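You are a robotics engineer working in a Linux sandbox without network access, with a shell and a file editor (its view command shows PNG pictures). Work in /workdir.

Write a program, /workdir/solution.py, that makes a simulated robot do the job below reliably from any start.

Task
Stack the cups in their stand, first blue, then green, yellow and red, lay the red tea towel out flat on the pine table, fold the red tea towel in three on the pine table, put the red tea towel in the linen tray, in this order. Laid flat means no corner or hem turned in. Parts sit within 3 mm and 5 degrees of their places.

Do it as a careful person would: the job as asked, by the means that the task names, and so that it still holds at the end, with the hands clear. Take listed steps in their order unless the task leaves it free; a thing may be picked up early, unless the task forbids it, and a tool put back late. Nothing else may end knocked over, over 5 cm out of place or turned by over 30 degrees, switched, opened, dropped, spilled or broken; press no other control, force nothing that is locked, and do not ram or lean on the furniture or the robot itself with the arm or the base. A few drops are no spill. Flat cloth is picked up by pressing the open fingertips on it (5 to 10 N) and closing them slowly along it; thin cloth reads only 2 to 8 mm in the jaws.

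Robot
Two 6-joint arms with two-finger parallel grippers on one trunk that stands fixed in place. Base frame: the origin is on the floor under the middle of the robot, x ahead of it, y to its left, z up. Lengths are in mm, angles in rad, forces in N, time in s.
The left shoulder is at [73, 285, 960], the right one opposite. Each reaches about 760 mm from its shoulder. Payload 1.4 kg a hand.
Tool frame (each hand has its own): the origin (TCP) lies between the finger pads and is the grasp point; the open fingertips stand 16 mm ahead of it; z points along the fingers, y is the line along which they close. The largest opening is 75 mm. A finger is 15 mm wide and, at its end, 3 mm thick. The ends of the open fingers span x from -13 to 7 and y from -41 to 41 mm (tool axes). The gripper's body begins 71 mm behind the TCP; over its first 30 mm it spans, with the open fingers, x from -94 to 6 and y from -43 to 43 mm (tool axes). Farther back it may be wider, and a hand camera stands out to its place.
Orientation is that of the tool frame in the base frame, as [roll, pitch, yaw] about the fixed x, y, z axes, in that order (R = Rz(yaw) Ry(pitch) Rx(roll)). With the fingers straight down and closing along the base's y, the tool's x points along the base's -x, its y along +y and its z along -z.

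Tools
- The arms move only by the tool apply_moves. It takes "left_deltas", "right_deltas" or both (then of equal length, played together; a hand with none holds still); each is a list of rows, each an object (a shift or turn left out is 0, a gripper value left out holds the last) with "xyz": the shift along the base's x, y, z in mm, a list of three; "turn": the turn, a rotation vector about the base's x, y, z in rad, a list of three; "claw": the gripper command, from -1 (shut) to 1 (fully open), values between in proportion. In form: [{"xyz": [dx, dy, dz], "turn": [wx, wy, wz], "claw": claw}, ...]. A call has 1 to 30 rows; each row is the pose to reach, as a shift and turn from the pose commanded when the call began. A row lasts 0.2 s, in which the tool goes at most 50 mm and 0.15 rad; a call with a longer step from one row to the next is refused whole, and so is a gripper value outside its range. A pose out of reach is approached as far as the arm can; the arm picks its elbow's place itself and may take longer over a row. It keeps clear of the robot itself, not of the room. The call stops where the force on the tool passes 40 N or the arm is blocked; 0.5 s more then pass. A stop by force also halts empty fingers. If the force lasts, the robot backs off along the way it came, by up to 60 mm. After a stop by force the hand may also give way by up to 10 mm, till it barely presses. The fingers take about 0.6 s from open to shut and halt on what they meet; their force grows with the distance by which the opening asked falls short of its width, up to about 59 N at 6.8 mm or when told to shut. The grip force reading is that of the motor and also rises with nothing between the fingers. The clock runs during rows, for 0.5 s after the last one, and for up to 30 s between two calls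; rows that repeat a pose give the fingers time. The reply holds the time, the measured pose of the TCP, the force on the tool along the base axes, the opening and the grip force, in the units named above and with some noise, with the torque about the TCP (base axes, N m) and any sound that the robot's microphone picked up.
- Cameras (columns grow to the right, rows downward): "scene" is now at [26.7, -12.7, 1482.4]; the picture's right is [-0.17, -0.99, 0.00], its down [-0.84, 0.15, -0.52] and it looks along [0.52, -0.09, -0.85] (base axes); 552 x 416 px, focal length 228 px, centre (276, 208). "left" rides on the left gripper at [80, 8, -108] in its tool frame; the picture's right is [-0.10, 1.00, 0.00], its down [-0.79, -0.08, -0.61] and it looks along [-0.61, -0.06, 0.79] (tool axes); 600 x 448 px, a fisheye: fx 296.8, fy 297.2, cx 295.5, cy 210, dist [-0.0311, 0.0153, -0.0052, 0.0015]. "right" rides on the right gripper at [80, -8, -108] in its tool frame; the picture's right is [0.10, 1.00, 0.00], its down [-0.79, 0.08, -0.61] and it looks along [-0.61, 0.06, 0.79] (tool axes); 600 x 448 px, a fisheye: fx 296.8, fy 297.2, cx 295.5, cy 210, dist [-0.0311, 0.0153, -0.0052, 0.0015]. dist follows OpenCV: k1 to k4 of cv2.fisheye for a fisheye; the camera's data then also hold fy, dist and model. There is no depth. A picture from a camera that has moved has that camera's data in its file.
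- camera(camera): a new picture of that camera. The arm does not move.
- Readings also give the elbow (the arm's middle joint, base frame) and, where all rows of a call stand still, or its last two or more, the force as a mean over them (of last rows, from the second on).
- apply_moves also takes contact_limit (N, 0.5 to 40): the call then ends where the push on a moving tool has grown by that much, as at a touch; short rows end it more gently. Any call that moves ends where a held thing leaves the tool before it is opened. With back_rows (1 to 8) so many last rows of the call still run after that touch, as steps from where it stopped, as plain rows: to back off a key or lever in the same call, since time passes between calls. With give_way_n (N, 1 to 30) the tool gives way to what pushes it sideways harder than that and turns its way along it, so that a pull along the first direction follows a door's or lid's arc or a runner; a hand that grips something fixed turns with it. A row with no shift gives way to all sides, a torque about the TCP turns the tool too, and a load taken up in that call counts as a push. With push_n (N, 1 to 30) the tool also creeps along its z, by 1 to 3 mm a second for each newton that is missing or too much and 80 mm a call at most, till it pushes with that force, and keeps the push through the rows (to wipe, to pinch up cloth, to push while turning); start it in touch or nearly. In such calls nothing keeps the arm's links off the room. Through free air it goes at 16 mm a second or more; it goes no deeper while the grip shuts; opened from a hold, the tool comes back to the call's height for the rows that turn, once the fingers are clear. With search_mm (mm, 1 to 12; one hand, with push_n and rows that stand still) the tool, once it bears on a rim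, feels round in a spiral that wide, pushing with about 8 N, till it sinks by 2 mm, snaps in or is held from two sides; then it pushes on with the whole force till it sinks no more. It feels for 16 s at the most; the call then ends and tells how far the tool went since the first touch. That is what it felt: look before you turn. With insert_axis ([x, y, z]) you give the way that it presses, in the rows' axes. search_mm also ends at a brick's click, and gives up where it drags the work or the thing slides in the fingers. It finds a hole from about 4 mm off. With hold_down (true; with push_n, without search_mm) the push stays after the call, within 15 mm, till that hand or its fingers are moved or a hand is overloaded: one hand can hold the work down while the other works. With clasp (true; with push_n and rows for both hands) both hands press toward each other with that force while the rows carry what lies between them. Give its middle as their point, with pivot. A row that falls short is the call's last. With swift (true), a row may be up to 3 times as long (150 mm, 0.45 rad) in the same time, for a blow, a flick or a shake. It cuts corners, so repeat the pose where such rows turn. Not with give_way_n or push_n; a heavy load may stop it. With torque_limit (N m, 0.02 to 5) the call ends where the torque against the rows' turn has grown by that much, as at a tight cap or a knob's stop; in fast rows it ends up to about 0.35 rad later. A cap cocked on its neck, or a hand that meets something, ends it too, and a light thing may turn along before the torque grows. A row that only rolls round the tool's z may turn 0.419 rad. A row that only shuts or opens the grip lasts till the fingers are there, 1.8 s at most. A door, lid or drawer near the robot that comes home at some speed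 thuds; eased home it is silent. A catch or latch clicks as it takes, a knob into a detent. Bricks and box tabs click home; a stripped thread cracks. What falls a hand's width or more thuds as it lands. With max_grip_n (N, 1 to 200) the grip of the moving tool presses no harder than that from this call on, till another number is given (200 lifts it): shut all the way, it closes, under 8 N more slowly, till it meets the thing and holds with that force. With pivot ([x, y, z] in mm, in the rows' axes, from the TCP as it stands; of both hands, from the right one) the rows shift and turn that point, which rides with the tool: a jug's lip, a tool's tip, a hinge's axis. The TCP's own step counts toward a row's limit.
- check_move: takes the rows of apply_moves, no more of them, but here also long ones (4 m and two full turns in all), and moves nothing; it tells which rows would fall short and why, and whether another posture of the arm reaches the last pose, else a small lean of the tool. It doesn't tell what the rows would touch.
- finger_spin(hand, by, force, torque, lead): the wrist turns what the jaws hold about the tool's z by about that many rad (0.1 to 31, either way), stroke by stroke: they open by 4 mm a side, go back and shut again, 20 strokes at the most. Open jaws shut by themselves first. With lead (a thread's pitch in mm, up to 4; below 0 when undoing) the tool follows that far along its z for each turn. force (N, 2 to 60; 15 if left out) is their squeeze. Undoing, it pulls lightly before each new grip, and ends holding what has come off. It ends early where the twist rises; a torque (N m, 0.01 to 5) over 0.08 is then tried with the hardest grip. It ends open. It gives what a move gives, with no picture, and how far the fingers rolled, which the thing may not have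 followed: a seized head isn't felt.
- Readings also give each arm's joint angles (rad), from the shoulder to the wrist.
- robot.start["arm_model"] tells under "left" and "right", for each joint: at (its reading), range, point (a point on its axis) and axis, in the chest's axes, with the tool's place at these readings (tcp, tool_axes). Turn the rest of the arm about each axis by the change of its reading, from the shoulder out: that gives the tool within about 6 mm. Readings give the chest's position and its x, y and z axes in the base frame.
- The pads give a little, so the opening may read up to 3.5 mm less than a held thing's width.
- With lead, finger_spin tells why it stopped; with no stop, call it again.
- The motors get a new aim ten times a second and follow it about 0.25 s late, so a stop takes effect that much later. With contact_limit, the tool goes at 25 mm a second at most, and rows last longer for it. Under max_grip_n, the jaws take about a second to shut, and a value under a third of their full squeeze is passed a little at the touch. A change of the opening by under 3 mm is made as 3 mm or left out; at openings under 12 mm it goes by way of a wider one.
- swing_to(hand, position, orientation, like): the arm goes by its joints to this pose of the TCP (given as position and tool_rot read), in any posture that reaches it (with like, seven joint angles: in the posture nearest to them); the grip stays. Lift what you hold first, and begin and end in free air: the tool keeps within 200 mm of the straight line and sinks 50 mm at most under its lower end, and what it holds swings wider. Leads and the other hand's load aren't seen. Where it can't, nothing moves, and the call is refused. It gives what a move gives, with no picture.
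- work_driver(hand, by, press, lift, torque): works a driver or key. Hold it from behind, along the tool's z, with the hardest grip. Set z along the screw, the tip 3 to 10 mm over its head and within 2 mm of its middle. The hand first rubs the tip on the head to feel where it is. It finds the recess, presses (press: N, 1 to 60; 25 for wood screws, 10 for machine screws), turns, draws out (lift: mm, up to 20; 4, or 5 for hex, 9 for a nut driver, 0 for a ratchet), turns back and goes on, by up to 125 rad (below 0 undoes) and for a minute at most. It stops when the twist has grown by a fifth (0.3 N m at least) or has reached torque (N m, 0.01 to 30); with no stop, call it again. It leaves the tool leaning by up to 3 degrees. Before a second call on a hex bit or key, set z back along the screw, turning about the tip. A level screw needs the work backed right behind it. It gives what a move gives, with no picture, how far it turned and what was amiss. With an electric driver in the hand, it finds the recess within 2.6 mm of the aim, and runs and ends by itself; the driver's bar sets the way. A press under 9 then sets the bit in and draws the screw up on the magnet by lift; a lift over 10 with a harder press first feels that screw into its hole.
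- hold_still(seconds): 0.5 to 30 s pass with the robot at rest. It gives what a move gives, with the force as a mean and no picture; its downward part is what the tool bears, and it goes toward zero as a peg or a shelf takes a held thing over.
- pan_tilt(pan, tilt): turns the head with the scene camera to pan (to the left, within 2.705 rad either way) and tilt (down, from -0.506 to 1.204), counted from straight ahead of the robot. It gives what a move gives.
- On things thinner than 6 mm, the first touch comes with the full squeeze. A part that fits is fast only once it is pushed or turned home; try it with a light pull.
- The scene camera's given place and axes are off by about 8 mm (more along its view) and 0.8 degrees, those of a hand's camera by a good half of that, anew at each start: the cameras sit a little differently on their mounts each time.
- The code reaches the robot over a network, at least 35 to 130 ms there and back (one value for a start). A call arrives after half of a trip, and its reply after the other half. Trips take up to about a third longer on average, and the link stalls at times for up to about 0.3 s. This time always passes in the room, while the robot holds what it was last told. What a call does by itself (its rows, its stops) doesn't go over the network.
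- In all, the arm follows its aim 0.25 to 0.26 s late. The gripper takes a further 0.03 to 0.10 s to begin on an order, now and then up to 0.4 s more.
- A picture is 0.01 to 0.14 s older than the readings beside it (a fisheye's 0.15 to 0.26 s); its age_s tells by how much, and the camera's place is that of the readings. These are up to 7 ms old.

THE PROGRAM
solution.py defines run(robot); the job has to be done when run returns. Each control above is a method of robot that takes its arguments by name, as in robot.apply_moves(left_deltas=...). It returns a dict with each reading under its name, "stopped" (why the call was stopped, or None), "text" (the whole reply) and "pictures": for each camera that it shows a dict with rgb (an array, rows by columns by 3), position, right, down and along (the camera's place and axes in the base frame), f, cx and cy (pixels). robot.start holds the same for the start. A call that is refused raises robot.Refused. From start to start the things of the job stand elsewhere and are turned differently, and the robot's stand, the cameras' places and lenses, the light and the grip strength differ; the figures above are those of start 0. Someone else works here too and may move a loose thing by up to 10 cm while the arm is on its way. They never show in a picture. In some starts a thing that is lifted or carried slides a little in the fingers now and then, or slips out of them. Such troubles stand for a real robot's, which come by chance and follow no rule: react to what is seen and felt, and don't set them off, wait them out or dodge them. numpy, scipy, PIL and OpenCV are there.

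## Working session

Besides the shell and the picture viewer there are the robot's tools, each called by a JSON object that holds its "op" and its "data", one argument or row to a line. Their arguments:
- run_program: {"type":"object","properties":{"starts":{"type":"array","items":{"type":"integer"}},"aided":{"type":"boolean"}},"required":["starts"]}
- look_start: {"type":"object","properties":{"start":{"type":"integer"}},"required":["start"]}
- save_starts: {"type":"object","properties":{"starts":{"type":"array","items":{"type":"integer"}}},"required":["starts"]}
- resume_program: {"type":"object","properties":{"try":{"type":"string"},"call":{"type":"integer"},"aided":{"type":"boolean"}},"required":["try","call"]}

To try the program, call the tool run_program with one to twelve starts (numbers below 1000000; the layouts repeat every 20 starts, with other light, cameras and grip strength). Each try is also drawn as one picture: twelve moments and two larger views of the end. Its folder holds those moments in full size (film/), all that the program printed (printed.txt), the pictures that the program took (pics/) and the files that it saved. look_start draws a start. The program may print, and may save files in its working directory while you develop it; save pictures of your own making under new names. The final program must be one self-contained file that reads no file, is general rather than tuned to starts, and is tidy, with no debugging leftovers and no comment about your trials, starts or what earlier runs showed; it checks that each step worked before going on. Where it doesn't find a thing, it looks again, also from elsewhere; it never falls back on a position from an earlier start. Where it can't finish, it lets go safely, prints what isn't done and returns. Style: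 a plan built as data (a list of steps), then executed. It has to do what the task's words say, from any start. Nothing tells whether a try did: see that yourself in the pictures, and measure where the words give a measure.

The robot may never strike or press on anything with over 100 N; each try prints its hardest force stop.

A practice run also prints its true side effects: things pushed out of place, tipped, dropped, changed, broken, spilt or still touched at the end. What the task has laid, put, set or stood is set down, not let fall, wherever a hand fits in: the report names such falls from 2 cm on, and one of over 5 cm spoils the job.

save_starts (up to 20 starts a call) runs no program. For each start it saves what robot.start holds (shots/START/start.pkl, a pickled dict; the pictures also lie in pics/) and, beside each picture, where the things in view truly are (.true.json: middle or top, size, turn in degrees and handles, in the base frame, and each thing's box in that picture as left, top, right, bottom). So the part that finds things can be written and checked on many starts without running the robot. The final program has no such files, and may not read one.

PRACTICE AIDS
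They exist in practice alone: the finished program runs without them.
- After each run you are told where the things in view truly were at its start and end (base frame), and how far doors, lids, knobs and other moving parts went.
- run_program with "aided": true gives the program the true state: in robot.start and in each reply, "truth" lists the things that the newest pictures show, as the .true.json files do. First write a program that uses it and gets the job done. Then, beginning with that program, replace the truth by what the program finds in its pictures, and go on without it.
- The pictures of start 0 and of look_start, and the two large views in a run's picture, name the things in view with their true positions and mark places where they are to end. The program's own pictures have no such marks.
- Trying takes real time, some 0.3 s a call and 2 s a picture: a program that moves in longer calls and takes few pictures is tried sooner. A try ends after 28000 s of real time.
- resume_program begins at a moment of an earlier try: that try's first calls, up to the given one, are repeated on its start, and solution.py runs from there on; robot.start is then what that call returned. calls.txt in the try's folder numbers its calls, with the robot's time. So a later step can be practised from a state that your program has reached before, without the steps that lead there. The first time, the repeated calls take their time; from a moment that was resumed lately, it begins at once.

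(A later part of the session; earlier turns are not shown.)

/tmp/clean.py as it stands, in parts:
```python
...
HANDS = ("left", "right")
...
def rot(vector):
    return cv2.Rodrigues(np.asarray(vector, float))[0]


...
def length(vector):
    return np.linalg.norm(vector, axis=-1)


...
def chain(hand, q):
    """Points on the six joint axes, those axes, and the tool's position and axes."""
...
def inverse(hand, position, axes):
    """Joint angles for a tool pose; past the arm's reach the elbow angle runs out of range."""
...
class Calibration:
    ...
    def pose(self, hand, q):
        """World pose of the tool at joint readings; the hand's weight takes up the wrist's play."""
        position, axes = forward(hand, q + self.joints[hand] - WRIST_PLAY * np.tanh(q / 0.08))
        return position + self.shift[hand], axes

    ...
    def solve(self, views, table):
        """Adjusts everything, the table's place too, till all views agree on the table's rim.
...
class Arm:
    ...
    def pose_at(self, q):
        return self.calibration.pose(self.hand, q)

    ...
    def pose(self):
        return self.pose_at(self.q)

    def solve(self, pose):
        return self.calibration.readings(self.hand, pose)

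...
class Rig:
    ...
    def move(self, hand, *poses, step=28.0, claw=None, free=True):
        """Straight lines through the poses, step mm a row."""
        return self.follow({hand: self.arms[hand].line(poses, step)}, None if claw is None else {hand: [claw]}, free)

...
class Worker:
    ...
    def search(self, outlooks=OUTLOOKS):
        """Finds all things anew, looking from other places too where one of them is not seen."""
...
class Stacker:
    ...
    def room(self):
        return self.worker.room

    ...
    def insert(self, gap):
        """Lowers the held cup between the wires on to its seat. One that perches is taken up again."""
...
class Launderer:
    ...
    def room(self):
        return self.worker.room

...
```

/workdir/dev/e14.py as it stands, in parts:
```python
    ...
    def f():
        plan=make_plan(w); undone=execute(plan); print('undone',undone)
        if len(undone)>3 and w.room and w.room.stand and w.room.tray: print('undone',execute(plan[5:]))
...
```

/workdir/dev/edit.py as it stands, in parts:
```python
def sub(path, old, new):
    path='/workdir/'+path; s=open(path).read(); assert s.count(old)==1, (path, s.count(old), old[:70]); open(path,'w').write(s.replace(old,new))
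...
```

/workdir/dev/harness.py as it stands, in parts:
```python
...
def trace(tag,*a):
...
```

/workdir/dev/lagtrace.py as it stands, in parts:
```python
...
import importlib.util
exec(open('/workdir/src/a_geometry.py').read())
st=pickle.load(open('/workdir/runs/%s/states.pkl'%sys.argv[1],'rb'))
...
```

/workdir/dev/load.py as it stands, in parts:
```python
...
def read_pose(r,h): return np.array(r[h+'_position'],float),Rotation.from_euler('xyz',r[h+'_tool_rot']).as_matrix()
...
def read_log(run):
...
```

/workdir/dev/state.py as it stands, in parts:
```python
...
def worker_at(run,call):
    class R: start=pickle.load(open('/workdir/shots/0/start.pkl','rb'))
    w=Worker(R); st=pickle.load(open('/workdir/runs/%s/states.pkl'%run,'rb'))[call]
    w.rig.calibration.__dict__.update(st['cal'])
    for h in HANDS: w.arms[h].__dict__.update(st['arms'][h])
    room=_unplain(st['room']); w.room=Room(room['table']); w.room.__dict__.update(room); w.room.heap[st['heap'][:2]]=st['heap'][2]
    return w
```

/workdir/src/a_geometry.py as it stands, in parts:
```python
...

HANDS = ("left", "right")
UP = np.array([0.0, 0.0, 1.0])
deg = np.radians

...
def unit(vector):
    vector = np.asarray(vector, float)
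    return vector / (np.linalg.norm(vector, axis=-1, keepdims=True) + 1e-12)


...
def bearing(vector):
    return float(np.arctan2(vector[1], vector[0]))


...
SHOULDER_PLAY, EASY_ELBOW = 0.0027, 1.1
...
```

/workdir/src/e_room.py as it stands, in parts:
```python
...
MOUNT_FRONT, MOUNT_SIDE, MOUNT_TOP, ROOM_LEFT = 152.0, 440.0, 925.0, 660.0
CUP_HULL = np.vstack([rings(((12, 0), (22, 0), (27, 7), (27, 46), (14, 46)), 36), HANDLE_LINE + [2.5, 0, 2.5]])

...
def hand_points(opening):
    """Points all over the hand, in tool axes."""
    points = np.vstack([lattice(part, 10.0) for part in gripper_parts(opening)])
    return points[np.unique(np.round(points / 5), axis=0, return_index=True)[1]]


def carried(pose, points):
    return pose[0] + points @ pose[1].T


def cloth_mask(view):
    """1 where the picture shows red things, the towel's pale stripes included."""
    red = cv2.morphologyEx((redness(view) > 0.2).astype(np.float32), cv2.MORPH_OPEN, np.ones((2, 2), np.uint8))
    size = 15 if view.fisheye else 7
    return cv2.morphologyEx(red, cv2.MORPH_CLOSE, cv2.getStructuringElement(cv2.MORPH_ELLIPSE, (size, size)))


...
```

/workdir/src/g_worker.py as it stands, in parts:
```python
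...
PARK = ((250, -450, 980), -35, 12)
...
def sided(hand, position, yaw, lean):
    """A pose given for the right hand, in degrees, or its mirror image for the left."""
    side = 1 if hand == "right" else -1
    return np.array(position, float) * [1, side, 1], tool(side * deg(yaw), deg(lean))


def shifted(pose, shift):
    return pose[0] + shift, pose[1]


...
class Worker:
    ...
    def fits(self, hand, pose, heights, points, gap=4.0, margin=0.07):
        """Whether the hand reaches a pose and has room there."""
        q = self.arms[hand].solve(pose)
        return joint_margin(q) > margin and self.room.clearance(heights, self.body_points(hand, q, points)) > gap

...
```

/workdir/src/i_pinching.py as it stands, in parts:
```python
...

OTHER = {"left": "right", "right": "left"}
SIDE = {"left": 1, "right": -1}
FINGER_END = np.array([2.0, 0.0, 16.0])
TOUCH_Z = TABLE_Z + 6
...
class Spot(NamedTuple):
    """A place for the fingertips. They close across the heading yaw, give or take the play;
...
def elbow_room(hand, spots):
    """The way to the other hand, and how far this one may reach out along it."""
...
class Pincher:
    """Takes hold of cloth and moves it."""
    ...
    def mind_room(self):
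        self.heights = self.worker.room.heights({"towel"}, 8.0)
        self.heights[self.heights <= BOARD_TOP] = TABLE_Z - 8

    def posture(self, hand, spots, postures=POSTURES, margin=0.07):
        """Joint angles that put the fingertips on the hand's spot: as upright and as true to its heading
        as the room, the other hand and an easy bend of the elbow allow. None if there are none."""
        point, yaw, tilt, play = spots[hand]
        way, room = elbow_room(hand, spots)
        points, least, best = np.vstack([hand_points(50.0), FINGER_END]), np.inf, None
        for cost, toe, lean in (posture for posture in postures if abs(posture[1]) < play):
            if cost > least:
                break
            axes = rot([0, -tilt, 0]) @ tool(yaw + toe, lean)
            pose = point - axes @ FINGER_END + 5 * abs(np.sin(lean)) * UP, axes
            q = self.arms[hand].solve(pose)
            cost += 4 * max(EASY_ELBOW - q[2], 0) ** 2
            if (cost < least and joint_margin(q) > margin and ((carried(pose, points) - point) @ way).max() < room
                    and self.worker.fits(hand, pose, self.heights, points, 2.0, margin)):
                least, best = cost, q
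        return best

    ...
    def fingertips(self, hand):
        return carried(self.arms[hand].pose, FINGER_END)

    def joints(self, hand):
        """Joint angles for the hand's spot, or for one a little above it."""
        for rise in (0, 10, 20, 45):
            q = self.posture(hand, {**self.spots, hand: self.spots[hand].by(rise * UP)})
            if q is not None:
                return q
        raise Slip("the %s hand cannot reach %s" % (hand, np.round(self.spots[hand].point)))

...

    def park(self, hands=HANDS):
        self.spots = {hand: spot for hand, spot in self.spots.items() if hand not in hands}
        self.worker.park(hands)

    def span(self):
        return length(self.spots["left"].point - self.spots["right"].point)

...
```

```bash
cd /workdir; cat dev/state.py; grep -n "def gripper_parts" -A14 src/*.py; cat > dev/selfdata.py <<'E'
import sys,re; sys.path.insert(0,'/workdir/dev')
from state import *
out=[]
for d in sorted(sum([glob.glob('runs/%s_*'%p) for p in sys.argv[1:]],[])):
    run=d.split('/')[-1]
    try: log=read_log(run)
    except Exception: continue
    for n,e in enumerate(log):
        if e and e[0]=='apply_moves':
            r=e[2]; q={h:inverse(h,*read_pose(r,h)) for h in HANDS}
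            hit=[h for h in HANDS if re.search(h+r' hand out of reach[^\n]*other arm',r['text'])]
            lean='leant' in r['text']
            out.append((run,n,q['left'],q['right'],hit,lean,[l for l in r['text'].split('\n') if 'leant' in l or 'other arm' in l]))
pickle.dump(out,open('/tmp/self.pkl','wb')); print(len(out),sum(bool(o[4]) for o in out))
E
python3 dev/selfdata.py 031 032 039 040 041 042
```

```text
import sys; sys.path.insert(0,'/workdir/dev')
from load import *
def _unplain(x):
    if isinstance(x,tuple) and len(x)==2 and isinstance(x[0],str) and x[0] in('Body','Slab','Cup'): return globals()[x[0]](**x[1])
    if isinstance(x,dict): return {k:_unplain(v) for k,v in x.items()}
    return x
def worker_at(run,call):
    class R: start=pickle.load(open('/workdir/shots/0/start.pkl','rb'))
    w=Worker(R); st=pickle.load(open('/workdir/runs/%s/states.pkl'%run,'rb'))[call]
    w.rig.calibration.__dict__.update(st['cal'])
    for h in HANDS: w.arms[h].__dict__.update(st['arms'][h])
    room=_unplain(st['room']); w.room=Room(room['table']); w.room.__dict__.update(room); w.room.heap[st['heap'][:2]]=st['heap'][2]
    return w
src/b_view.py:133:def gripper_parts(opening):
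src/b_view.py-134-    """Corners of the hand's convex parts in tool axes: fingers, palm, wrist, camera and its stalk."""
src/b_view.py-135-    tip = np.array([[7, 0, 16], [7, 3, 16], [-3, 0, 16], [-3, 3, 16], [8, 0, -8], [7, 9, -8], [-26, 0, -8], [-26, 6, -8]])
src/b_view.py-136-    root = np.array([[8, 0, -8], [7, 9, -8], [-26, 0, -8], [-26, 6, -8], [9, 0, -66], [9, 27, -58], [8, 20, -36],
src/b_view.py-137-                     [-92, 0, -54], [-92, 24, -54]])
src/b_view.py-138-    fingers = [(part + [0, opening / 2, 0]) * [1, side, 1] for part in (tip, root) for side in (1, -1)]
src/b_view.py-139-    return fingers + [box((6, -94), (-45, 45), (-66, -88)), box((-14, -128), (-45, 45), (-140, -215)),
src/b_view.py-140-                      box((-14, -93), (-32, 32), (-85, -140)),
src/b_view.py-141-                      np.array([[x, y, z] for x, z in ((91, -107), (102, -123), (84, -140), (68, -119)) for y in (-22, 22)]),
src/b_view.py-142-                      box((-14, 75), (-12, 12), (-121, -129))]
src/b_view.py-143-
src/b_view.py-144-
src/b_view.py-145-def strongest_step(profiles, offsets, sharpness=0.3):
src/b_view.py-146-    """Where each sampled profile of edge strength peaks, and how strongly."""
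src/b_view.py-147-    index = (profiles * np.exp(-sharpness * (offsets / offsets[-1]) ** 2)).argmax(1)
19376 629
```

```bash
cd /workdir; cat > dev/selffit.py <<'E'
import sys,re; sys.path.insert(0,'/workdir/dev')
from state import *
out=pickle.load(open('/tmp/self.pkl','rb'))
def parts(hand,q):
    P,A,p,R=chain(hand,q); c=lambda v:p+R@np.array(v,float)
    return {'upper':np.linspace(P[1],P[2],14),'fore':np.linspace(P[2],P[3],14),'wrist':np.linspace(P[3],P[4],5),'body':np.linspace(P[4],c([-44,0,-75]),6),'fing':np.linspace(c([-44,0,-75]),c([0,0,10]),6),'cam':np.linspace(c([-20,0,-125]),c([85,0,-122]),6)}
from collections import Counter
rows=[]
seen=set()
for run,n,ql,qr,hit,lean,txt in out:
    a,b=parts('left',ql),parts('right',qr)
    if length(a['body'][0]-b['body'][0])>520: continue
    D={(i,j):cdist(a[i],b[j]).min() for i in a for j in b}
    rows.append((run,n,bool(hit),D,txt))
key=lambda k:tuple(sorted(k))
free={}
for run,n,hit,D,txt in rows:
    for k,v in D.items(): free.setdefault(key(k),[]).append((v,run,n,hit))
for k,v in free.items():
    v.sort(); print(k,[ '%.0f%s'%(x[0],'*' if x[3] else '') for x in v[:3]], 'lowest free',['%.0f'%x[0] for x in v if not x[3]][:8])
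last=None
for run,n,hit,D,txt in rows:
    if hit and not(run=='042_start152' and n>392):
        s=sorted(D.items(),key=lambda x:x[1])[:4]
        line=' '.join('%s-%s %.0f'%(*k,v) for k,v in s)
        if run!=last or n%3==0: print(run,n,line)
        last=run
print(Counter(re.sub(r'\d+','#',t) for o in out if o[5] for t in o[6] if 'leant' in t))
print([(o[0],o[1],t) for o in out if o[5] for t in o[6] if 'leant' in t and not (o[0]=='042_start152' and o[1]>392)])
E
python3 dev/selffit.py
```

```text
('upper', 'upper') ['330', '337', '338*'] lowest free ['330', '337', '346', '350', '350', '350', '350', '350']
('fore', 'upper') ['137', '138*', '157*'] lowest free ['137', '160', '170', '184', '192', '204', '209', '211']
('upper', 'wrist') ['137', '138*', '154*'] lowest free ['137', '160', '165', '184', '192', '204', '205', '210']
('body', 'upper') ['160*', '161', '165'] lowest free ['161', '165', '169', '207', '213', '214', '216', '217']
('fing', 'upper') ['190', '194', '198'] lowest free ['190', '194', '198', '200', '205', '214', '220', '225']
('cam', 'upper') ['131', '139', '139'] lowest free ['131', '139', '139', '141', '146', '154', '154', '160']
('fore', 'fore') ['86*', '87*', '87'] lowest free ['87', '87', '87', '87', '87', '87', '87', '87']
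('fore', 'wrist') ['86*', '87*', '87'] lowest free ['87', '87', '87', '87', '87', '87', '87', '87']
('body', 'fore') ['111*', '111*', '111*'] lowest free ['111', '111', '111', '112', '112', '112', '112', '112']
('fing', 'fore') ['111', '122', '127'] lowest free ['111', '122', '127', '127', '131', '147', '148', '148']
('cam', 'fore') ['106', '107', '108'] lowest free ['106', '107', '108', '109', '109', '110', '110', '111']
('wrist', 'wrist') ['95*', '95', '95*'] lowest free ['95', '95', '95', '95', '95', '95', '95', '96']
('body', 'wrist') ['105*', '105*', '106*'] lowest free ['106', '106', '106', '106', '106', '106', '106', '106']
('fing', 'wrist') ['120', '121', '125'] lowest free ['120', '121', '125', '130', '133', '137', '140', '140']
('cam', 'wrist') ['62*', '62*', '62*'] lowest free ['62', '62', '62', '62', '62', '62', '62', '62']
('body', 'body') ['112*', '112*', '112*'] lowest free ['112', '112', '112', '112', '112', '113', '113', '113']
('body', 'fing') ['81', '92', '95'] lowest free ['81', '92', '95', '95', '97', '99', '99', '107']
('body', 'cam') ['30*', '30*', '30*'] lowest free ['30', '30', '30', '30', '30', '30', '30', '30']
('fing', 'fing') ['81', '90', '92'] lowest free ['81', '90', '92', '92', '95', '97', '98', '98']
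('cam', 'fing') ['42*', '42*', '42*'] lowest free ['42', '43', '43', '43', '43', '43', '43', '43']
('cam', 'cam') ['51', '51*', '51*'] lowest free ['51', '51', '51', '51', '51', '51', '51', '51']
031_start102 620 fore-fore 98 fore-wrist 98 cam-cam 109 fore-body 129
031_start104 487 fing-fing 141 body-body 142 body-fing 142 fing-body 142
031_start111 284 body-cam 107 fing-cam 108 cam-cam 117 wrist-cam 121
031_start111 288 body-cam 107 fing-cam 107 cam-cam 116 wrist-cam 121
031_start111 297 body-cam 102 fing-cam 106 wrist-cam 108 cam-cam 108
031_start111 300 body-cam 102 fing-cam 105 wrist-cam 108 cam-cam 108
031_start111 303 body-cam 101 fing-cam 105 wrist-cam 107 cam-cam 108
031_start111 306 body-cam 101 fing-cam 104 wrist-cam 107 cam-cam 108
031_start111 315 body-cam 101 fing-cam 104 wrist-cam 107 cam-cam 108
031_start111 324 body-cam 101 fing-cam 104 wrist-cam 107 cam-cam 107
031_start111 327 body-cam 101 fing-cam 104 wrist-cam 107 cam-cam 108
031_start111 336 body-cam 100 fing-cam 104 wrist-cam 107 cam-cam 107
031_start111 471 fing-fing 140 cam-cam 146 body-fing 149 body-body 149
032_start121 296 fing-body 112 fing-fing 112 cam-wrist 117 cam-body 117
032_start121 297 fing-body 111 fing-fing 111 cam-wrist 116 cam-body 116
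032_start121 393 fing-body 155 fing-fing 156 fing-wrist 157 body-wrist 157
032_start127 236 fing-body 150 fing-fing 150 body-body 154 body-wrist 158
032_start129 303 fing-body 165 body-wrist 165 body-body 165 fing-wrist 165
032_start132 304 fing-body 161 fing-fing 161 body-body 162 body-wrist 164
032_start132 405 body-cam 114 wrist-cam 115 cam-cam 128 fing-cam 130
032_start132 408 body-cam 114 wrist-cam 115 cam-cam 128 fing-cam 130
032_start132 411 body-cam 113 wrist-cam 114 cam-cam 127 fing-cam 129
032_start134 487 body-cam 55 fing-cam 61 cam-cam 72 wrist-cam 85
032_start134 495 body-cam 53 fing-cam 59 cam-cam 70 wrist-cam 85
032_start134 498 body-cam 53 fing-cam 58 cam-cam 70 wrist-cam 84
032_start134 501 body-cam 53 fing-cam 58 cam-cam 70 wrist-cam 84
032_start134 504 body-cam 53 fing-cam 58 cam-cam 70 wrist-cam 84
032_start134 507 body-cam 54 fing-cam 59 cam-cam 71 wrist-cam 85
032_start134 510 body-cam 53 fing-cam 59 cam-cam 70 wrist-cam 85
032_start134 513 body-cam 53 fing-cam 59 cam-cam 71 wrist-cam 85
032_start134 516 body-cam 53 fing-cam 59 cam-cam 70 wrist-cam 85
032_start134 522 body-cam 54 fing-cam 59 cam-cam 72 wrist-cam 86
032_start134 525 body-cam 54 fing-cam 59 cam-cam 72 wrist-cam 86
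032_start134 537 body-cam 56 fing-cam 61 cam-cam 73 wrist-cam 86
032_start135 297 fing-body 154 fing-fing 154 body-wrist 161 body-body 161
032_start137 399 body-wrist 161 body-body 161 fing-wrist 161 fing-body 161
032_start139 331 body-body 137 body-fing 137 fing-body 138 fing-fing 138
039_start146 677 cam-cam 141 body-cam 152 wrist-cam 154 fing-fing 155
039_start148 553 body-fing 110 fing-fing 110 wrist-cam 133 body-cam 133
039_start151 260 body-cam 111 fing-cam 113 wrist-cam 117 cam-cam 120
042_start152 212 cam-body 77 cam-wrist 88 cam-fing 92 cam-cam 94
042_start152 216 cam-body 76 cam-wrist 87 cam-fing 90 cam-cam 92
042_start152 219 cam-body 75 cam-wrist 86 cam-fing 90 cam-cam 91
042_start152 222 cam-body 75 cam-wrist 86 cam-fing 90 cam-cam 91
042_start152 228 cam-body 64 cam-fing 74 cam-wrist 83 cam-cam 83
042_start152 246 cam-body 63 cam-fing 73 cam-wrist 82 cam-cam 83
042_start152 249 cam-body 63 cam-fing 73 cam-wrist 82 cam-cam 83
042_start152 252 cam-body 61 cam-fing 72 cam-wrist 82 cam-cam 82
042_start152 258 cam-body 63 cam-fing 74 cam-wrist 83 cam-cam 84
042_start152 303 body-cam 94 wrist-cam 103 fing-cam 106 cam-cam 116
042_start152 321 body-cam 89 wrist-cam 98 fing-cam 101 cam-cam 111
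042_start152 324 body-cam 88 wrist-cam 98 fing-cam 100 cam-cam 110
042_start152 327 body-cam 88 wrist-cam 98 fing-cam 100 cam-cam 110
042_start152 333 body-cam 86 fing-cam 97 wrist-cam 98 cam-cam 109
042_start152 345 body-cam 84 fing-cam 95 wrist-cam 96 cam-cam 106
042_start152 360 body-cam 72 fing-cam 72 cam-cam 104 wrist-cam 111
042_start152 366 body-cam 64 fing-cam 69 cam-cam 89 wrist-cam 92
042_start152 375 body-cam 32 fing-cam 42 cam-cam 56 wrist-cam 67
042_start152 378 body-cam 38 fing-cam 45 cam-cam 61 wrist-cam 71
042_start152 381 body-cam 37 fing-cam 45 cam-cam 60 wrist-cam 71
042_start152 387 body-cam 36 fing-cam 44 cam-cam 59 wrist-cam 70
042_start153 285 body-cam 117 fing-cam 117 wrist-wrist 134 body-wrist 135
042_start153 288 body-cam 107 fing-cam 107 wrist-wrist 130 wrist-fore 132
042_start169 527 body-cam 108 fing-cam 114 wrist-cam 115 body-fing 120
042_start169 531 body-cam 108 wrist-cam 113 fing-cam 117 body-fing 118
042_start169 537 body-cam 117 wrist-cam 119 fing-cam 131 cam-cam 132
042_start169 540 body-cam 97 fing-cam 99 body-fing 106 fing-fing 106
042_start180 524 fore-fore 131 fore-wrist 131 wrist-fore 131 wrist-wrist 131
042_start180 582 cam-cam 128 body-wrist 132 body-body 132 wrist-wrist 133
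042_start180 585 body-cam 128 cam-cam 128 body-body 131 body-wrist 131
042_start180 588 body-cam 129 body-body 131 fing-body 131 cam-cam 131
Counter({'the left forearm leant on something, up to # N': 21, 'the right forearm leant on something, up to # N': 9, 'the left upper arm leant on something, up to # N': 4})
[('031_start111', 246, 'the left upper arm leant on something, up to 5 N'), ('031_start111', 247, 'the left upper arm leant on something, up to 16 N'), ('031_start111', 250, 'the left upper arm leant on something, up to 25 N'), ('031_start111', 253, 'the left upper arm leant on something, up to 28 N'), ('031_start111', 295, 'the left forearm leant on something, up to 7 N'), ('031_start111', 471, 'the right forearm leant on something, up to 6 N'), ('031_start111', 472, 'the right forearm leant on something, up to 5 N'), ('032_start121', 303, 'the right forearm leant on something, up to 5 N'), ('032_start132', 413, 'the left forearm leant on something, up to 4 N'), ('032_start134', 496, 'the left forearm leant on something, up to 4 N'), ('032_start134', 503, 'the left forearm leant on something, up to 6 N'), ('032_start134', 504, 'the left forearm leant on something, up to 5 N'), ('032_start134', 505, 'the left forearm leant on something, up to 5 N'), ('032_start134', 506, 'the left forearm leant on something, up to 5 N'), ('032_start134', 507, 'the left forearm leant on something, up to 5 N'), ('032_start134', 543, 'the left forearm leant on something, up to 5 N'), ('039_start147', 35, 'the right forearm leant on something, up to 14 N'), ('039_start147', 36, 'the right forearm leant on something, up to 13 N'), ('039_start147', 37, 'the right forearm leant on something, up to 15 N'), ('039_start147', 38, 'the right forearm leant on something, up to 12 N'), ('039_start147',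 39, 'the right forearm leant on something, up to 12 N'), ('039_start148', 433, 'the left forearm leant on something, up to 6 N'), ('039_start148', 434, 'the left forearm leant on something, up to 12 N'), ('039_start148', 444, 'the left forearm leant on something, up to 10 N'), ('039_start148', 445, 'the left forearm leant on something, up to 10 N'), ('039_start148', 446, 'the left forearm leant on something, up to 11 N'), ('039_start148', 553, 'the left forearm leant on something, up to 10 N'), ('039_start149', 794, 'the left forearm leant on something, up to 11 N'), ('039_start149', 796, 'the left forearm leant on something, up to 8 N'), ('042_start152', 370, 'the left forearm leant on something, up to 5 N'), ('042_start169', 540, 'the left forearm leant on something, up to 5 N'), ('042_start180', 582, 'the right forearm leant on something, up to 4 N'), ('042_start180', 585, 'the left forearm leant on something, up to 5 N')]
```

```bash
cd /workdir; cat > dev/selfdata.py <<'E'
import sys,re; sys.path.insert(0,'/workdir/dev')
from state import *
out=[]
for d in sorted(sum([glob.glob('runs/%s_*'%p) for p in sys.argv[1:]],[])):
    run=d.split('/')[-1]
    try: log=read_log(run); S=pickle.load(open(d+'/states.pkl','rb'))
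    except Exception: continue
    bad=0
    for n,e in enumerate(log):
        if e and e[0]=='apply_moves' and n-1 in S:
            r=e[2]; kw=e[1]
            if r['stopped']: continue
            aim={h:S[n-1]['arms'][h]['aim'] for h in HANDS}
            if max(length(aim[h][0]-S[n-1]['arms'][h]['reading'][0]) for h in HANDS)>25: continue
            m=[int(x) for x in re.findall(r'row (\d+): the arm would meet the other arm',r['text'])]
            if 'out of reach' in r['text'] and not m: continue
            short=[float(x) for x in re.findall(r'other arm; short by ([\d.]+)',r['text'])]
            count=min(m) if m else max(len(v) for k,v in kw.items() if 'deltas' in k)
            if m: bad+=1
            if bad>6: break
            for i in range(count):
                P={h:((aim[h][0]+kw[h+'_deltas'][i]['xyz'],rot(kw[h+'_deltas'][i]['turn'])@aim[h][1]) if h+'_deltas' in kw else aim[h]) for h in HANDS}
                if length(P['left'][0]-P['right'][0])>380: continue
                out.append((run,n,i,inverse('left',*P['left']),inverse('right',*P['right']),bool(m) and i==count-1,short[0] if short else 0))
pickle.dump(out,open('/tmp/self.pkl','wb')); print(len(out),sum(o[5] for o in out))
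E
python3 dev/selfdata.py 031 032 039 040 041 042
cat > dev/selffit.py <<'E'
import sys,re; sys.path.insert(0,'/workdir/dev')
from state import *
out=pickle.load(open('/tmp/self.pkl','rb'))
def parts(hand,q):
    P,A,p,R=chain(hand,q); c=lambda v:p+R@np.array(v,float)
    return {'upper':np.linspace(P[1],P[2],14),'fore':np.linspace(P[2],P[3],14),'wrist':np.linspace(P[3],P[4],5),'body':np.linspace(P[4],c([-44,0,-75]),6),'fing':np.linspace(c([-44,0,-75]),c([0,0,10]),6),'cam':np.linspace(c([-20,0,-125]),c([85,0,-122]),6)}
rows=[]
for run,n,i,ql,qr,hit,short in out:
    a,b=parts('left',ql),parts('right',qr); D={}
    for x in a:
        for y in b:
            k=tuple(sorted((x,y))); D[k]=min(D.get(k,1e9),cdist(a[x],b[y]).min())
    rows.append((run,n,i,hit,short,D))
low={k:np.percentile([r[5][k] for r in rows if not r[3]],[0,.1,1,5]) for k in rows[0][5]}
for k,v in low.items(): print(k,v.round())
for run,n,i,hit,short,D in rows:
    if hit: print(run,n,i,short,' '.join('%s-%s %.0f'%(*k,v) for k,v in sorted(D.items(),key=lambda x:x[1]-low[x[0]][2])[:5]))
E
python3 dev/selffit.py
```

```text
39991 49
('upper', 'upper') [339. 361. 377. 397.]
('fore', 'upper') [157. 207. 268. 310.]
('upper', 'wrist') [156. 206. 261. 307.]
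('body', 'upper') [157. 217. 272. 321.]
('fing', 'upper') [201. 241. 304. 358.]
('cam', 'upper') [120. 148. 254. 308.]
('fore', 'fore') [118. 141. 166. 192.]
('fore', 'wrist') [118. 134. 157. 180.]
('body', 'fore') [120. 138. 159. 182.]
('fing', 'fore') [ 97. 151. 182. 206.]
('cam', 'fore') [104. 120. 142. 173.]
('wrist', 'wrist') [116. 131. 152. 175.]
('body', 'wrist') [114. 132. 150. 172.]
('fing', 'wrist') [101. 137. 161. 181.]
('cam', 'wrist') [ 82.  99. 124. 145.]
('body', 'body') [109. 127. 146. 166.]
('body', 'fing') [ 83. 110. 139. 159.]
('body', 'cam') [ 46.  94. 116. 135.]
('fing', 'fing') [ 83.  92. 124. 145.]
('cam', 'fing') [ 51.  98. 123. 145.]
('cam', 'cam') [ 65. 105. 133. 155.]
031_start102 620 19 8.0 fore-upper 127 upper-wrist 127 body-upper 156 fore-fore 95 cam-upper 184
031_start104 487 19 7.0 wrist-wrist 148 fore-fore 163 body-wrist 148 body-body 148 fore-wrist 162
031_start104 490 0 24.0 fore-fore 149 wrist-wrist 138 body-wrist 138 fore-wrist 148 body-body 137
031_start104 493 0 25.0 fore-fore 147 wrist-wrist 139 body-wrist 138 fore-wrist 146 body-body 137
031_start111 284 14 29.0 wrist-wrist 104 cam-fing 76 body-wrist 104 fore-fore 121 fore-wrist 113
031_start111 288 0 17.0 wrist-wrist 111 body-wrist 111 body-fore 120 fore-wrist 119 fore-fore 133
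031_start111 290 0 32.0 body-fore 115 fore-wrist 115 cam-cam 92 wrist-wrist 113 body-wrist 113
031_start111 293 0 21.0 wrist-wrist 109 body-wrist 109 body-fore 118 fore-wrist 117 cam-cam 95
031_start111 295 2 12.0 body-fore 117 fore-wrist 117 wrist-wrist 117 body-wrist 117 cam-cam 104
031_start111 303 0 35.0 body-fore 103 fore-wrist 103 cam-cam 84 wrist-wrist 103 body-wrist 103
032_start121 296 2 10.0 body-fing 112 fing-wrist 143 fing-fing 112 cam-wrist 116 fing-fore 176
032_start121 297 0 13.0 body-fing 112 fing-wrist 141 fing-fing 112 cam-wrist 115 cam-fore 134
032_start121 393 0 26.0 fing-wrist 156 fing-fore 177 body-wrist 156 body-fore 167 body-body 156
032_start127 236 9 3.0 fing-wrist 156 body-wrist 154 body-body 150 body-fore 166 fore-fore 174
032_start127 242 25 10.0 body-body 128 wrist-wrist 135 body-wrist 134 body-fing 128 fing-wrist 154
032_start129 303 14 6.0 fing-fore 178 upper-upper 378 fing-wrist 163 body-fore 166 fore-wrist 168
032_start129 305 0 4.0 fing-fore 175 fing-wrist 159 body-fore 163 upper-upper 382 fore-wrist 166
032_start132 304 9 8.0 fing-wrist 155 body-wrist 153 body-fore 162 fore-wrist 162 fore-fore 172
032_start132 310 23 10.0 body-body 125 body-wrist 130 wrist-wrist 131 body-fing 125 fing-wrist 149
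032_start132 313 0 7.0 body-wrist 132 wrist-wrist 133 body-body 127 body-fing 127 fing-wrist 151
032_start132 316 0 5.0 body-body 125 body-wrist 130 wrist-wrist 131 body-fing 125 fing-wrist 149
032_start132 319 0 24.0 body-body 129 wrist-wrist 138 body-wrist 138 body-fing 129 fing-fing 124
032_start132 405 1 10.0 body-fore 133 fore-wrist 133 wrist-wrist 133 body-wrist 133 fing-wrist 146
032_start134 487 0 14.0 cam-cam 62 body-cam 48 cam-wrist 63 cam-fing 69 fore-fore 125
032_start134 490 0 39.0 cam-cam 67 body-cam 52 cam-wrist 62 cam-fing 78 fore-fore 136
032_start134 493 0 29.0 cam-cam 67 body-cam 56 cam-wrist 69 cam-fing 75 fore-fore 133
032_start134 496 0 3.0 cam-fing 41 body-cam 38 cam-cam 58 fore-fore 108 fore-wrist 108
032_start134 498 0 34.0 cam-cam 59 body-cam 46 cam-wrist 58 cam-fing 73 fore-wrist 112
032_start134 501 0 40.0 cam-cam 66 body-cam 51 cam-wrist 59 cam-fing 79 fore-fore 135
032_start135 297 1 4.0 fing-fore 177 fing-wrist 158 body-wrist 158 body-fore 171 body-body 158
032_start137 399 0 9.0 fing-wrist 160 fing-fore 181 body-wrist 160 body-body 160 body-fore 173
039_start148 553 0 9.0 body-fing 83 fing-fing 83 fing-wrist 138 cam-wrist 104 cam-cam 119
039_start151 260 1 6.0 body-fore 122 fore-wrist 122 wrist-wrist 119 body-wrist 119 fing-fore 158
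042_start152 212 0 20.0 cam-wrist 71 body-cam 67 cam-cam 86 cam-fing 93 cam-fore 121
042_start152 214 0 7.0 body-cam 72 cam-cam 89 cam-wrist 81 cam-fing 90 fore-fore 151
042_start152 216 0 27.0 cam-wrist 74 body-cam 72 cam-cam 94 cam-fore 117 cam-fing 105
042_start152 219 0 6.0 body-cam 71 cam-cam 88 cam-wrist 81 cam-fing 89 fore-fore 151
042_start152 222 0 18.0 cam-wrist 73 body-cam 67 cam-cam 86 cam-fing 91 cam-fore 125
042_start152 226 0 21.0 body-cam 65 cam-wrist 73 cam-cam 86 cam-fing 87 fore-upper 251
042_start153 285 15 11.0 fore-fore 135 fore-wrist 128 body-fore 132 wrist-wrist 127 body-wrist 128
042_start153 288 0 5.0 fore-fore 130 fore-wrist 129 wrist-wrist 126 body-wrist 130 cam-fing 104
042_start169 527 1 15.0 body-fore 132 fore-wrist 132 fing-wrist 136 cam-cam 110 wrist-wrist 129
042_start169 529 0 4.0 body-fore 136 fore-wrist 136 fing-wrist 141 wrist-wrist 134 body-wrist 133
042_start169 531 0 22.0 body-fore 141 fing-wrist 144 fore-wrist 141 fing-fore 167 body-fing 128
042_start169 537 0 5.0 body-fore 139 fore-wrist 139 fing-wrist 146 wrist-wrist 138 body-wrist 138
042_start169 540 5 6.0 body-body 102 body-wrist 109 wrist-wrist 111 body-fing 100 cam-fing 87
042_start169 544 1 18.0 fing-wrist 130 body-fing 110 body-fore 130 fore-wrist 130 body-wrist 126
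042_start180 585 2 4.0 body-wrist 126 wrist-wrist 127 body-body 126 fing-wrist 145 fore-fore 152
042_start180 588 1 3.0 wrist-wrist 130 body-wrist 129 body-body 128 fing-wrist 148 body-fing 128
```

```bash
cd /workdir; cat > dev/selffit.py <<'E'
import sys,re; sys.path.insert(0,'/workdir/dev')
from state import *
out=pickle.load(open('/tmp/self.pkl','rb'))
def limbs(hand,q):
    P,A,p,R=chain(hand,q); c=lambda v:p+R@np.array(v,float)
    knots=[(P[1],60),(P[2],65),(P[3],70),(P[4],70),(c([-44,0,-75]),72),(c([0,0,0]),48),(c([-20,0,-125]),48),(c([85,0,-122]),42)]
    K=np.array([np.r_[k,r] for k,r in knots])
    return np.vstack([np.linspace(a,b,8) for a,b in zip(K,K[1:])])
def gap(ql,qr):
    a,b=limbs('left',ql),limbs('right',qr)
    return (cdist(a[:,:3],b[:,:3])-a[:,3:]-b[:,3]).min()
PH={}
def phase(run,n):
    if run not in PH:
        L=[]
        for l in open('runs/%s/trace.txt'%run):
            w=l.split()
            if len(w)>3 and w[2]=='DO': L.append((int(w[0]),w[3]))
            if len(w)>3 and w[2]=='DONE': L.append((int(w[0]),'after '+w[3]))
        PH[run]=L
    return ([p for k,p in PH[run] if k<n] or ['-'])[-1]
G={}
hits=[]
for run,n,i,ql,qr,hit,short in out:
    g=gap(ql,qr)
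    if hit: hits.append('%s/%s:%d %.0f(%.0f)'%(run[-3:],phase(run,n),n,g,short))
    elif run>'039': G.setdefault(phase(run,n),[]).append(g)
for k,v in G.items(): print(k,len(v),np.percentile(v,[0,.3,1,5,20]).round())
print(hits)
E
python3 dev/selffit.py
```

```text
after find 1928 [30. 30. 34. 40. 48.]
crown 6812 [-48. -33. -18.   7.  46.]
toward 4919 [-28. -18.  -3.  14.  41.]
away 4037 [-19. -12.  -2.  22.  48.]
after lay 1278 [-1.  0.  2.  4. 10.]
after stack 5587 [13. 15. 17. 22. 36.]
['102/toward:620 -41(8)', '104/toward:487 6(7)', '104/toward:490 -7(24)', '104/toward:493 -7(25)', '111/toward:284 -39(29)', '111/toward:288 -29(17)', '111/toward:290 -28(32)', '111/toward:293 -31(21)', '111/toward:295 -23(12)', '111/toward:303 -37(35)', '121/hem:296 -8(10)', '121/hem:297 -7(13)', '121/hem:393 13(26)', '127/hem:236 7(3)', '127/hem:242 -16(10)', '129/hem:303 21(6)', '129/hem:305 17(4)', '132/hem:304 8(8)', '132/hem:310 -19(10)', '132/hem:313 -17(7)', '132/hem:316 -19(5)', '132/hem:319 -15(24)', '132/hem:405 -7(10)', '134/hem:487 -65(14)', '134/hem:490 -60(39)', '134/hem:493 -57(29)', '134/hem:496 -76(3)', '134/hem:498 -66(34)', '134/hem:501 -62(40)', '135/hem:297 16(4)', '137/hem:399 17(9)', '148/crown:553 -37(9)', '151/crown:260 -21(6)', '152/crown:212 -46(20)', '152/crown:214 -41(7)', '152/crown:216 -40(27)', '152/crown:219 -41(6)', '152/crown:222 -46(18)', '152/crown:226 -48(21)', '153/crown:285 -13(11)', '153/crown:288 -14(5)', '169/crown:527 -19(15)', '169/crown:529 -9(4)', '169/crown:531 -4(22)', '169/crown:537 -6(5)', '169/crown:540 -42(6)', '169/crown:544 -16(18)', '180/toward:585 -16(4)', '180/toward:588 -16(3)']
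```

```bash
cd /workdir; cat dev/edit.py; cat > /tmp/ed.py <<'E'
import sys; sys.path.insert(0,'/workdir/dev')
from edit import *
sub('src/a_geometry.py','HANDS = ("left", "right")\n','HANDS = ("left", "right")\nOTHER = {"left": "right", "right": "left"}\n')
sub('src/i_pinching.py','OTHER = {"left": "right", "right": "left"}\n','')
sub('src/e_room.py','''def cloth_mask(view):''','''def limbs(hand, q):
    """The arm, the hand and its camera as a string of balls: their middles and their radii."""
    joints, _, *pose = chain(hand, q)
    knots = np.c_[np.vstack([joints[1:5], carried(pose, HAND_KNOTS)]), KNOT_RADII]
    balls = np.vstack([np.linspace(one, other, 8) for one, other in zip(knots, knots[1:])])
    return balls[:, :3], balls[:, 3]


def arm_gap(hand, q, other_q):
    """How much room an arm leaves to the other one, beyond what the robot insists on."""
    (own, own_radii), (other, other_radii) = limbs(hand, q), limbs(OTHER[hand], other_q)
    return float((cdist(own, other) - own_radii[:, None] - other_radii).min())


def cloth_mask(view):''')
sub('src/e_room.py','''CUP_HULL = ''','''HAND_KNOTS = np.array([[-44.0, 0, -75], [0, 0, 0], [-20, 0, -125], [85, 0, -122]])
KNOT_RADII = np.array([60.0, 65, 70, 70, 72, 48, 48, 42])
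CUP_HULL = ''')
sub('src/i_pinching.py','''        way, room = elbow_room(hand, spots)
''','''        way, room = elbow_room(hand, spots)
        joining = self.holders == {OTHER[hand]}
''')
sub('src/i_pinching.py','''            cost += 4 * max(EASY_ELBOW - q[2], 0) ** 2
''','''            cost += 4 * max(EASY_ELBOW - q[2], 0) ** 2
            if joining and cost < least:
                cost += 0.015 * max(10 - arm_gap(hand, q, self.arms[OTHER[hand]].goal), 0)
''')
sub('src/g_worker.py','''    def park(self, hands=HANDS):
        """Takes the open hands out of the scene camera's view of the table."""
        for _ in range(3):
            away = [hand for hand in hands if length(self.arms[hand].pose[0] - sided(hand, *PARK)[0]) > 30]
            if away:
''','''    def part_arms(self, hands, wanted):
        """Draws the hands, step by step, out of the other arm's way, till the gap is as wanted."""
        heights, points = self.room.heights({"towel"}), hand_points(75.0)
        for hand in list(hands) * 5:
            arm, other = self.arms[hand], self.arms[OTHER[hand]]
            if arm_gap(hand, arm.q, other.q) > wanted:
                return
            steps = [shifted(arm.pose, 25 * unit(way)) for way in product((-1, 0, 1), repeat=3) if any(way)]
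            steps = [pose for pose in steps if self.fits(hand, pose, heights, points, margin=0.03)]
            trace("part", hand, arm_gap(hand, arm.q, other.q), len(steps))
            if steps:
                self.rig.move(hand, max(steps, key=lambda pose: arm_gap(hand, arm.solve(pose), other.q)), free=False)

    def park(self, hands=HANDS):
        """Takes the open hands out of the scene camera's view of the table."""
        for gap in (-8.0, 25.0, 45.0, 60.0):
            away = [hand for hand in hands if length(self.arms[hand].pose[0] - sided(hand, *PARK)[0]) > 30]
            if away:
                self.part_arms(away, gap)
''')
E
python3 /tmp/ed.py; cat > /tmp/t.py <<'E'
import sys; sys.path.insert(0,'/workdir/dev')
from state import *
for run,call,hand,pt,yaw in (('042_start152',209,'right',(425,25),-10),('042_start152',300,'left',(350,-4),-20),('042_start169',526,'left',None,None),('042_start153',284,'left',None,None)):
    w=worker_at(run,call); P=Pincher(w); P.mind_room(); o=OTHER[hand]
    if pt is None:
        for l in open('runs/%s/trace.txt'%run):
            if call<int(l.split()[0])<call+8 and 'sharpen' in l: print(l.strip()); pt=[float(x) for x in l.split('[')[1].split()[:2]]; pt[0]+=20; yaw=-20; break
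    P.spots={o:Spot(P.fingertips(o))}; print(run,call,'holder',P.fingertips(o))
    for holders in (set(),{o}):
        P.holders=holders
        for h in (0,10,55,90):
            t=time.time(); q=P.posture(hand,{**P.spots,hand:Spot(np.r_[pt,TOUCH_Z+h],deg(yaw))})
            if q is None: print('none'); continue
            p,R=w.arms[hand].pose_at(q); hov=w.arms[hand].solve(shifted((p,R),10*UP-85*R[:,2]))
            print(bool(holders),h,'lean %.0f yaw %.0f gap %.0f hovergap %.0f'%(np.degrees(np.arccos(-R[2,2])),np.degrees(bearing(R[:,1]))-90,arm_gap(hand,q,w.arms[o].goal),arm_gap(hand,hov,w.arms[o].goal)),'%.2f s'%(time.time()-t))
E
python3 /tmp/t.py
```

```text
def sub(path, old, new):
    path='/workdir/'+path; s=open(path).read(); assert s.count(old)==1, (path, s.count(old), old[:70]); open(path,'w').write(s.replace(old,new))
def between(path, start, end, new):
    path='/workdir/'+path; s=open(path).read(); assert s.count(start)==1,(path,start,s.count(start)); a=s.index(start); b=s.index(end,a+1) if end else len(s); open(path,'w').write(s[:a]+new+s[b:])
042_start152 209 holder [589.02 122.11 933.22]
False 0 lean 12 yaw -16 gap -25 hovergap -31 0.01 s
False 10 lean 12 yaw -16 gap -26 hovergap -31 0.00 s
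False 55 lean 15 yaw -10 gap -30 hovergap -30 0.00 s
False 90 lean 18 yaw -10 gap -31 hovergap -26 0.01 s
True 0 lean 30 yaw 2 gap 13 hovergap 9 0.04 s
True 10 lean 30 yaw 2 gap 9 hovergap 5 0.05 s
True 55 lean 39 yaw 2 gap 10 hovergap 11 0.07 s
True 90 lean 18 yaw -10 gap -31 hovergap -26 0.08 s
042_start152 300 holder [590.5  -68.87 937.15]
False 0 lean 3 yaw -20 gap -15 hovergap -19 0.00 s
False 10 lean 3 yaw -20 gap -16 hovergap -20 0.00 s
False 55 lean 3 yaw -20 gap -20 hovergap -23 0.00 s
False 90 lean 3 yaw -20 gap -23 hovergap -20 0.00 s
True 0 lean 12 yaw -20 gap 15 hovergap 9 0.01 s
True 10 lean 12 yaw -20 gap 13 hovergap 7 0.01 s
True 55 lean 15 yaw -20 gap 9 hovergap 12 0.02 s
True 90 lean 21 yaw -20 gap 8 hovergap 38 0.03 s
042_start169 526 holder [589.25  22.35 930.47]AttributeError: 'NoneType' object has no attribute 'radians'

The above exception was the direct cause of the following exception:

Traceback (most recent call last):
  File "/tmp/t.py", line 12, in <module>
    t=time.time(); q=P.posture(hand,{**P.spots,hand:Spot(np.r_[pt,TOUCH_Z+h],deg(yaw))})
                                                                             ~~~^^^^^
TypeError: loop of ufunc does not support argument 0 of type NoneType which has no callable radians method
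```

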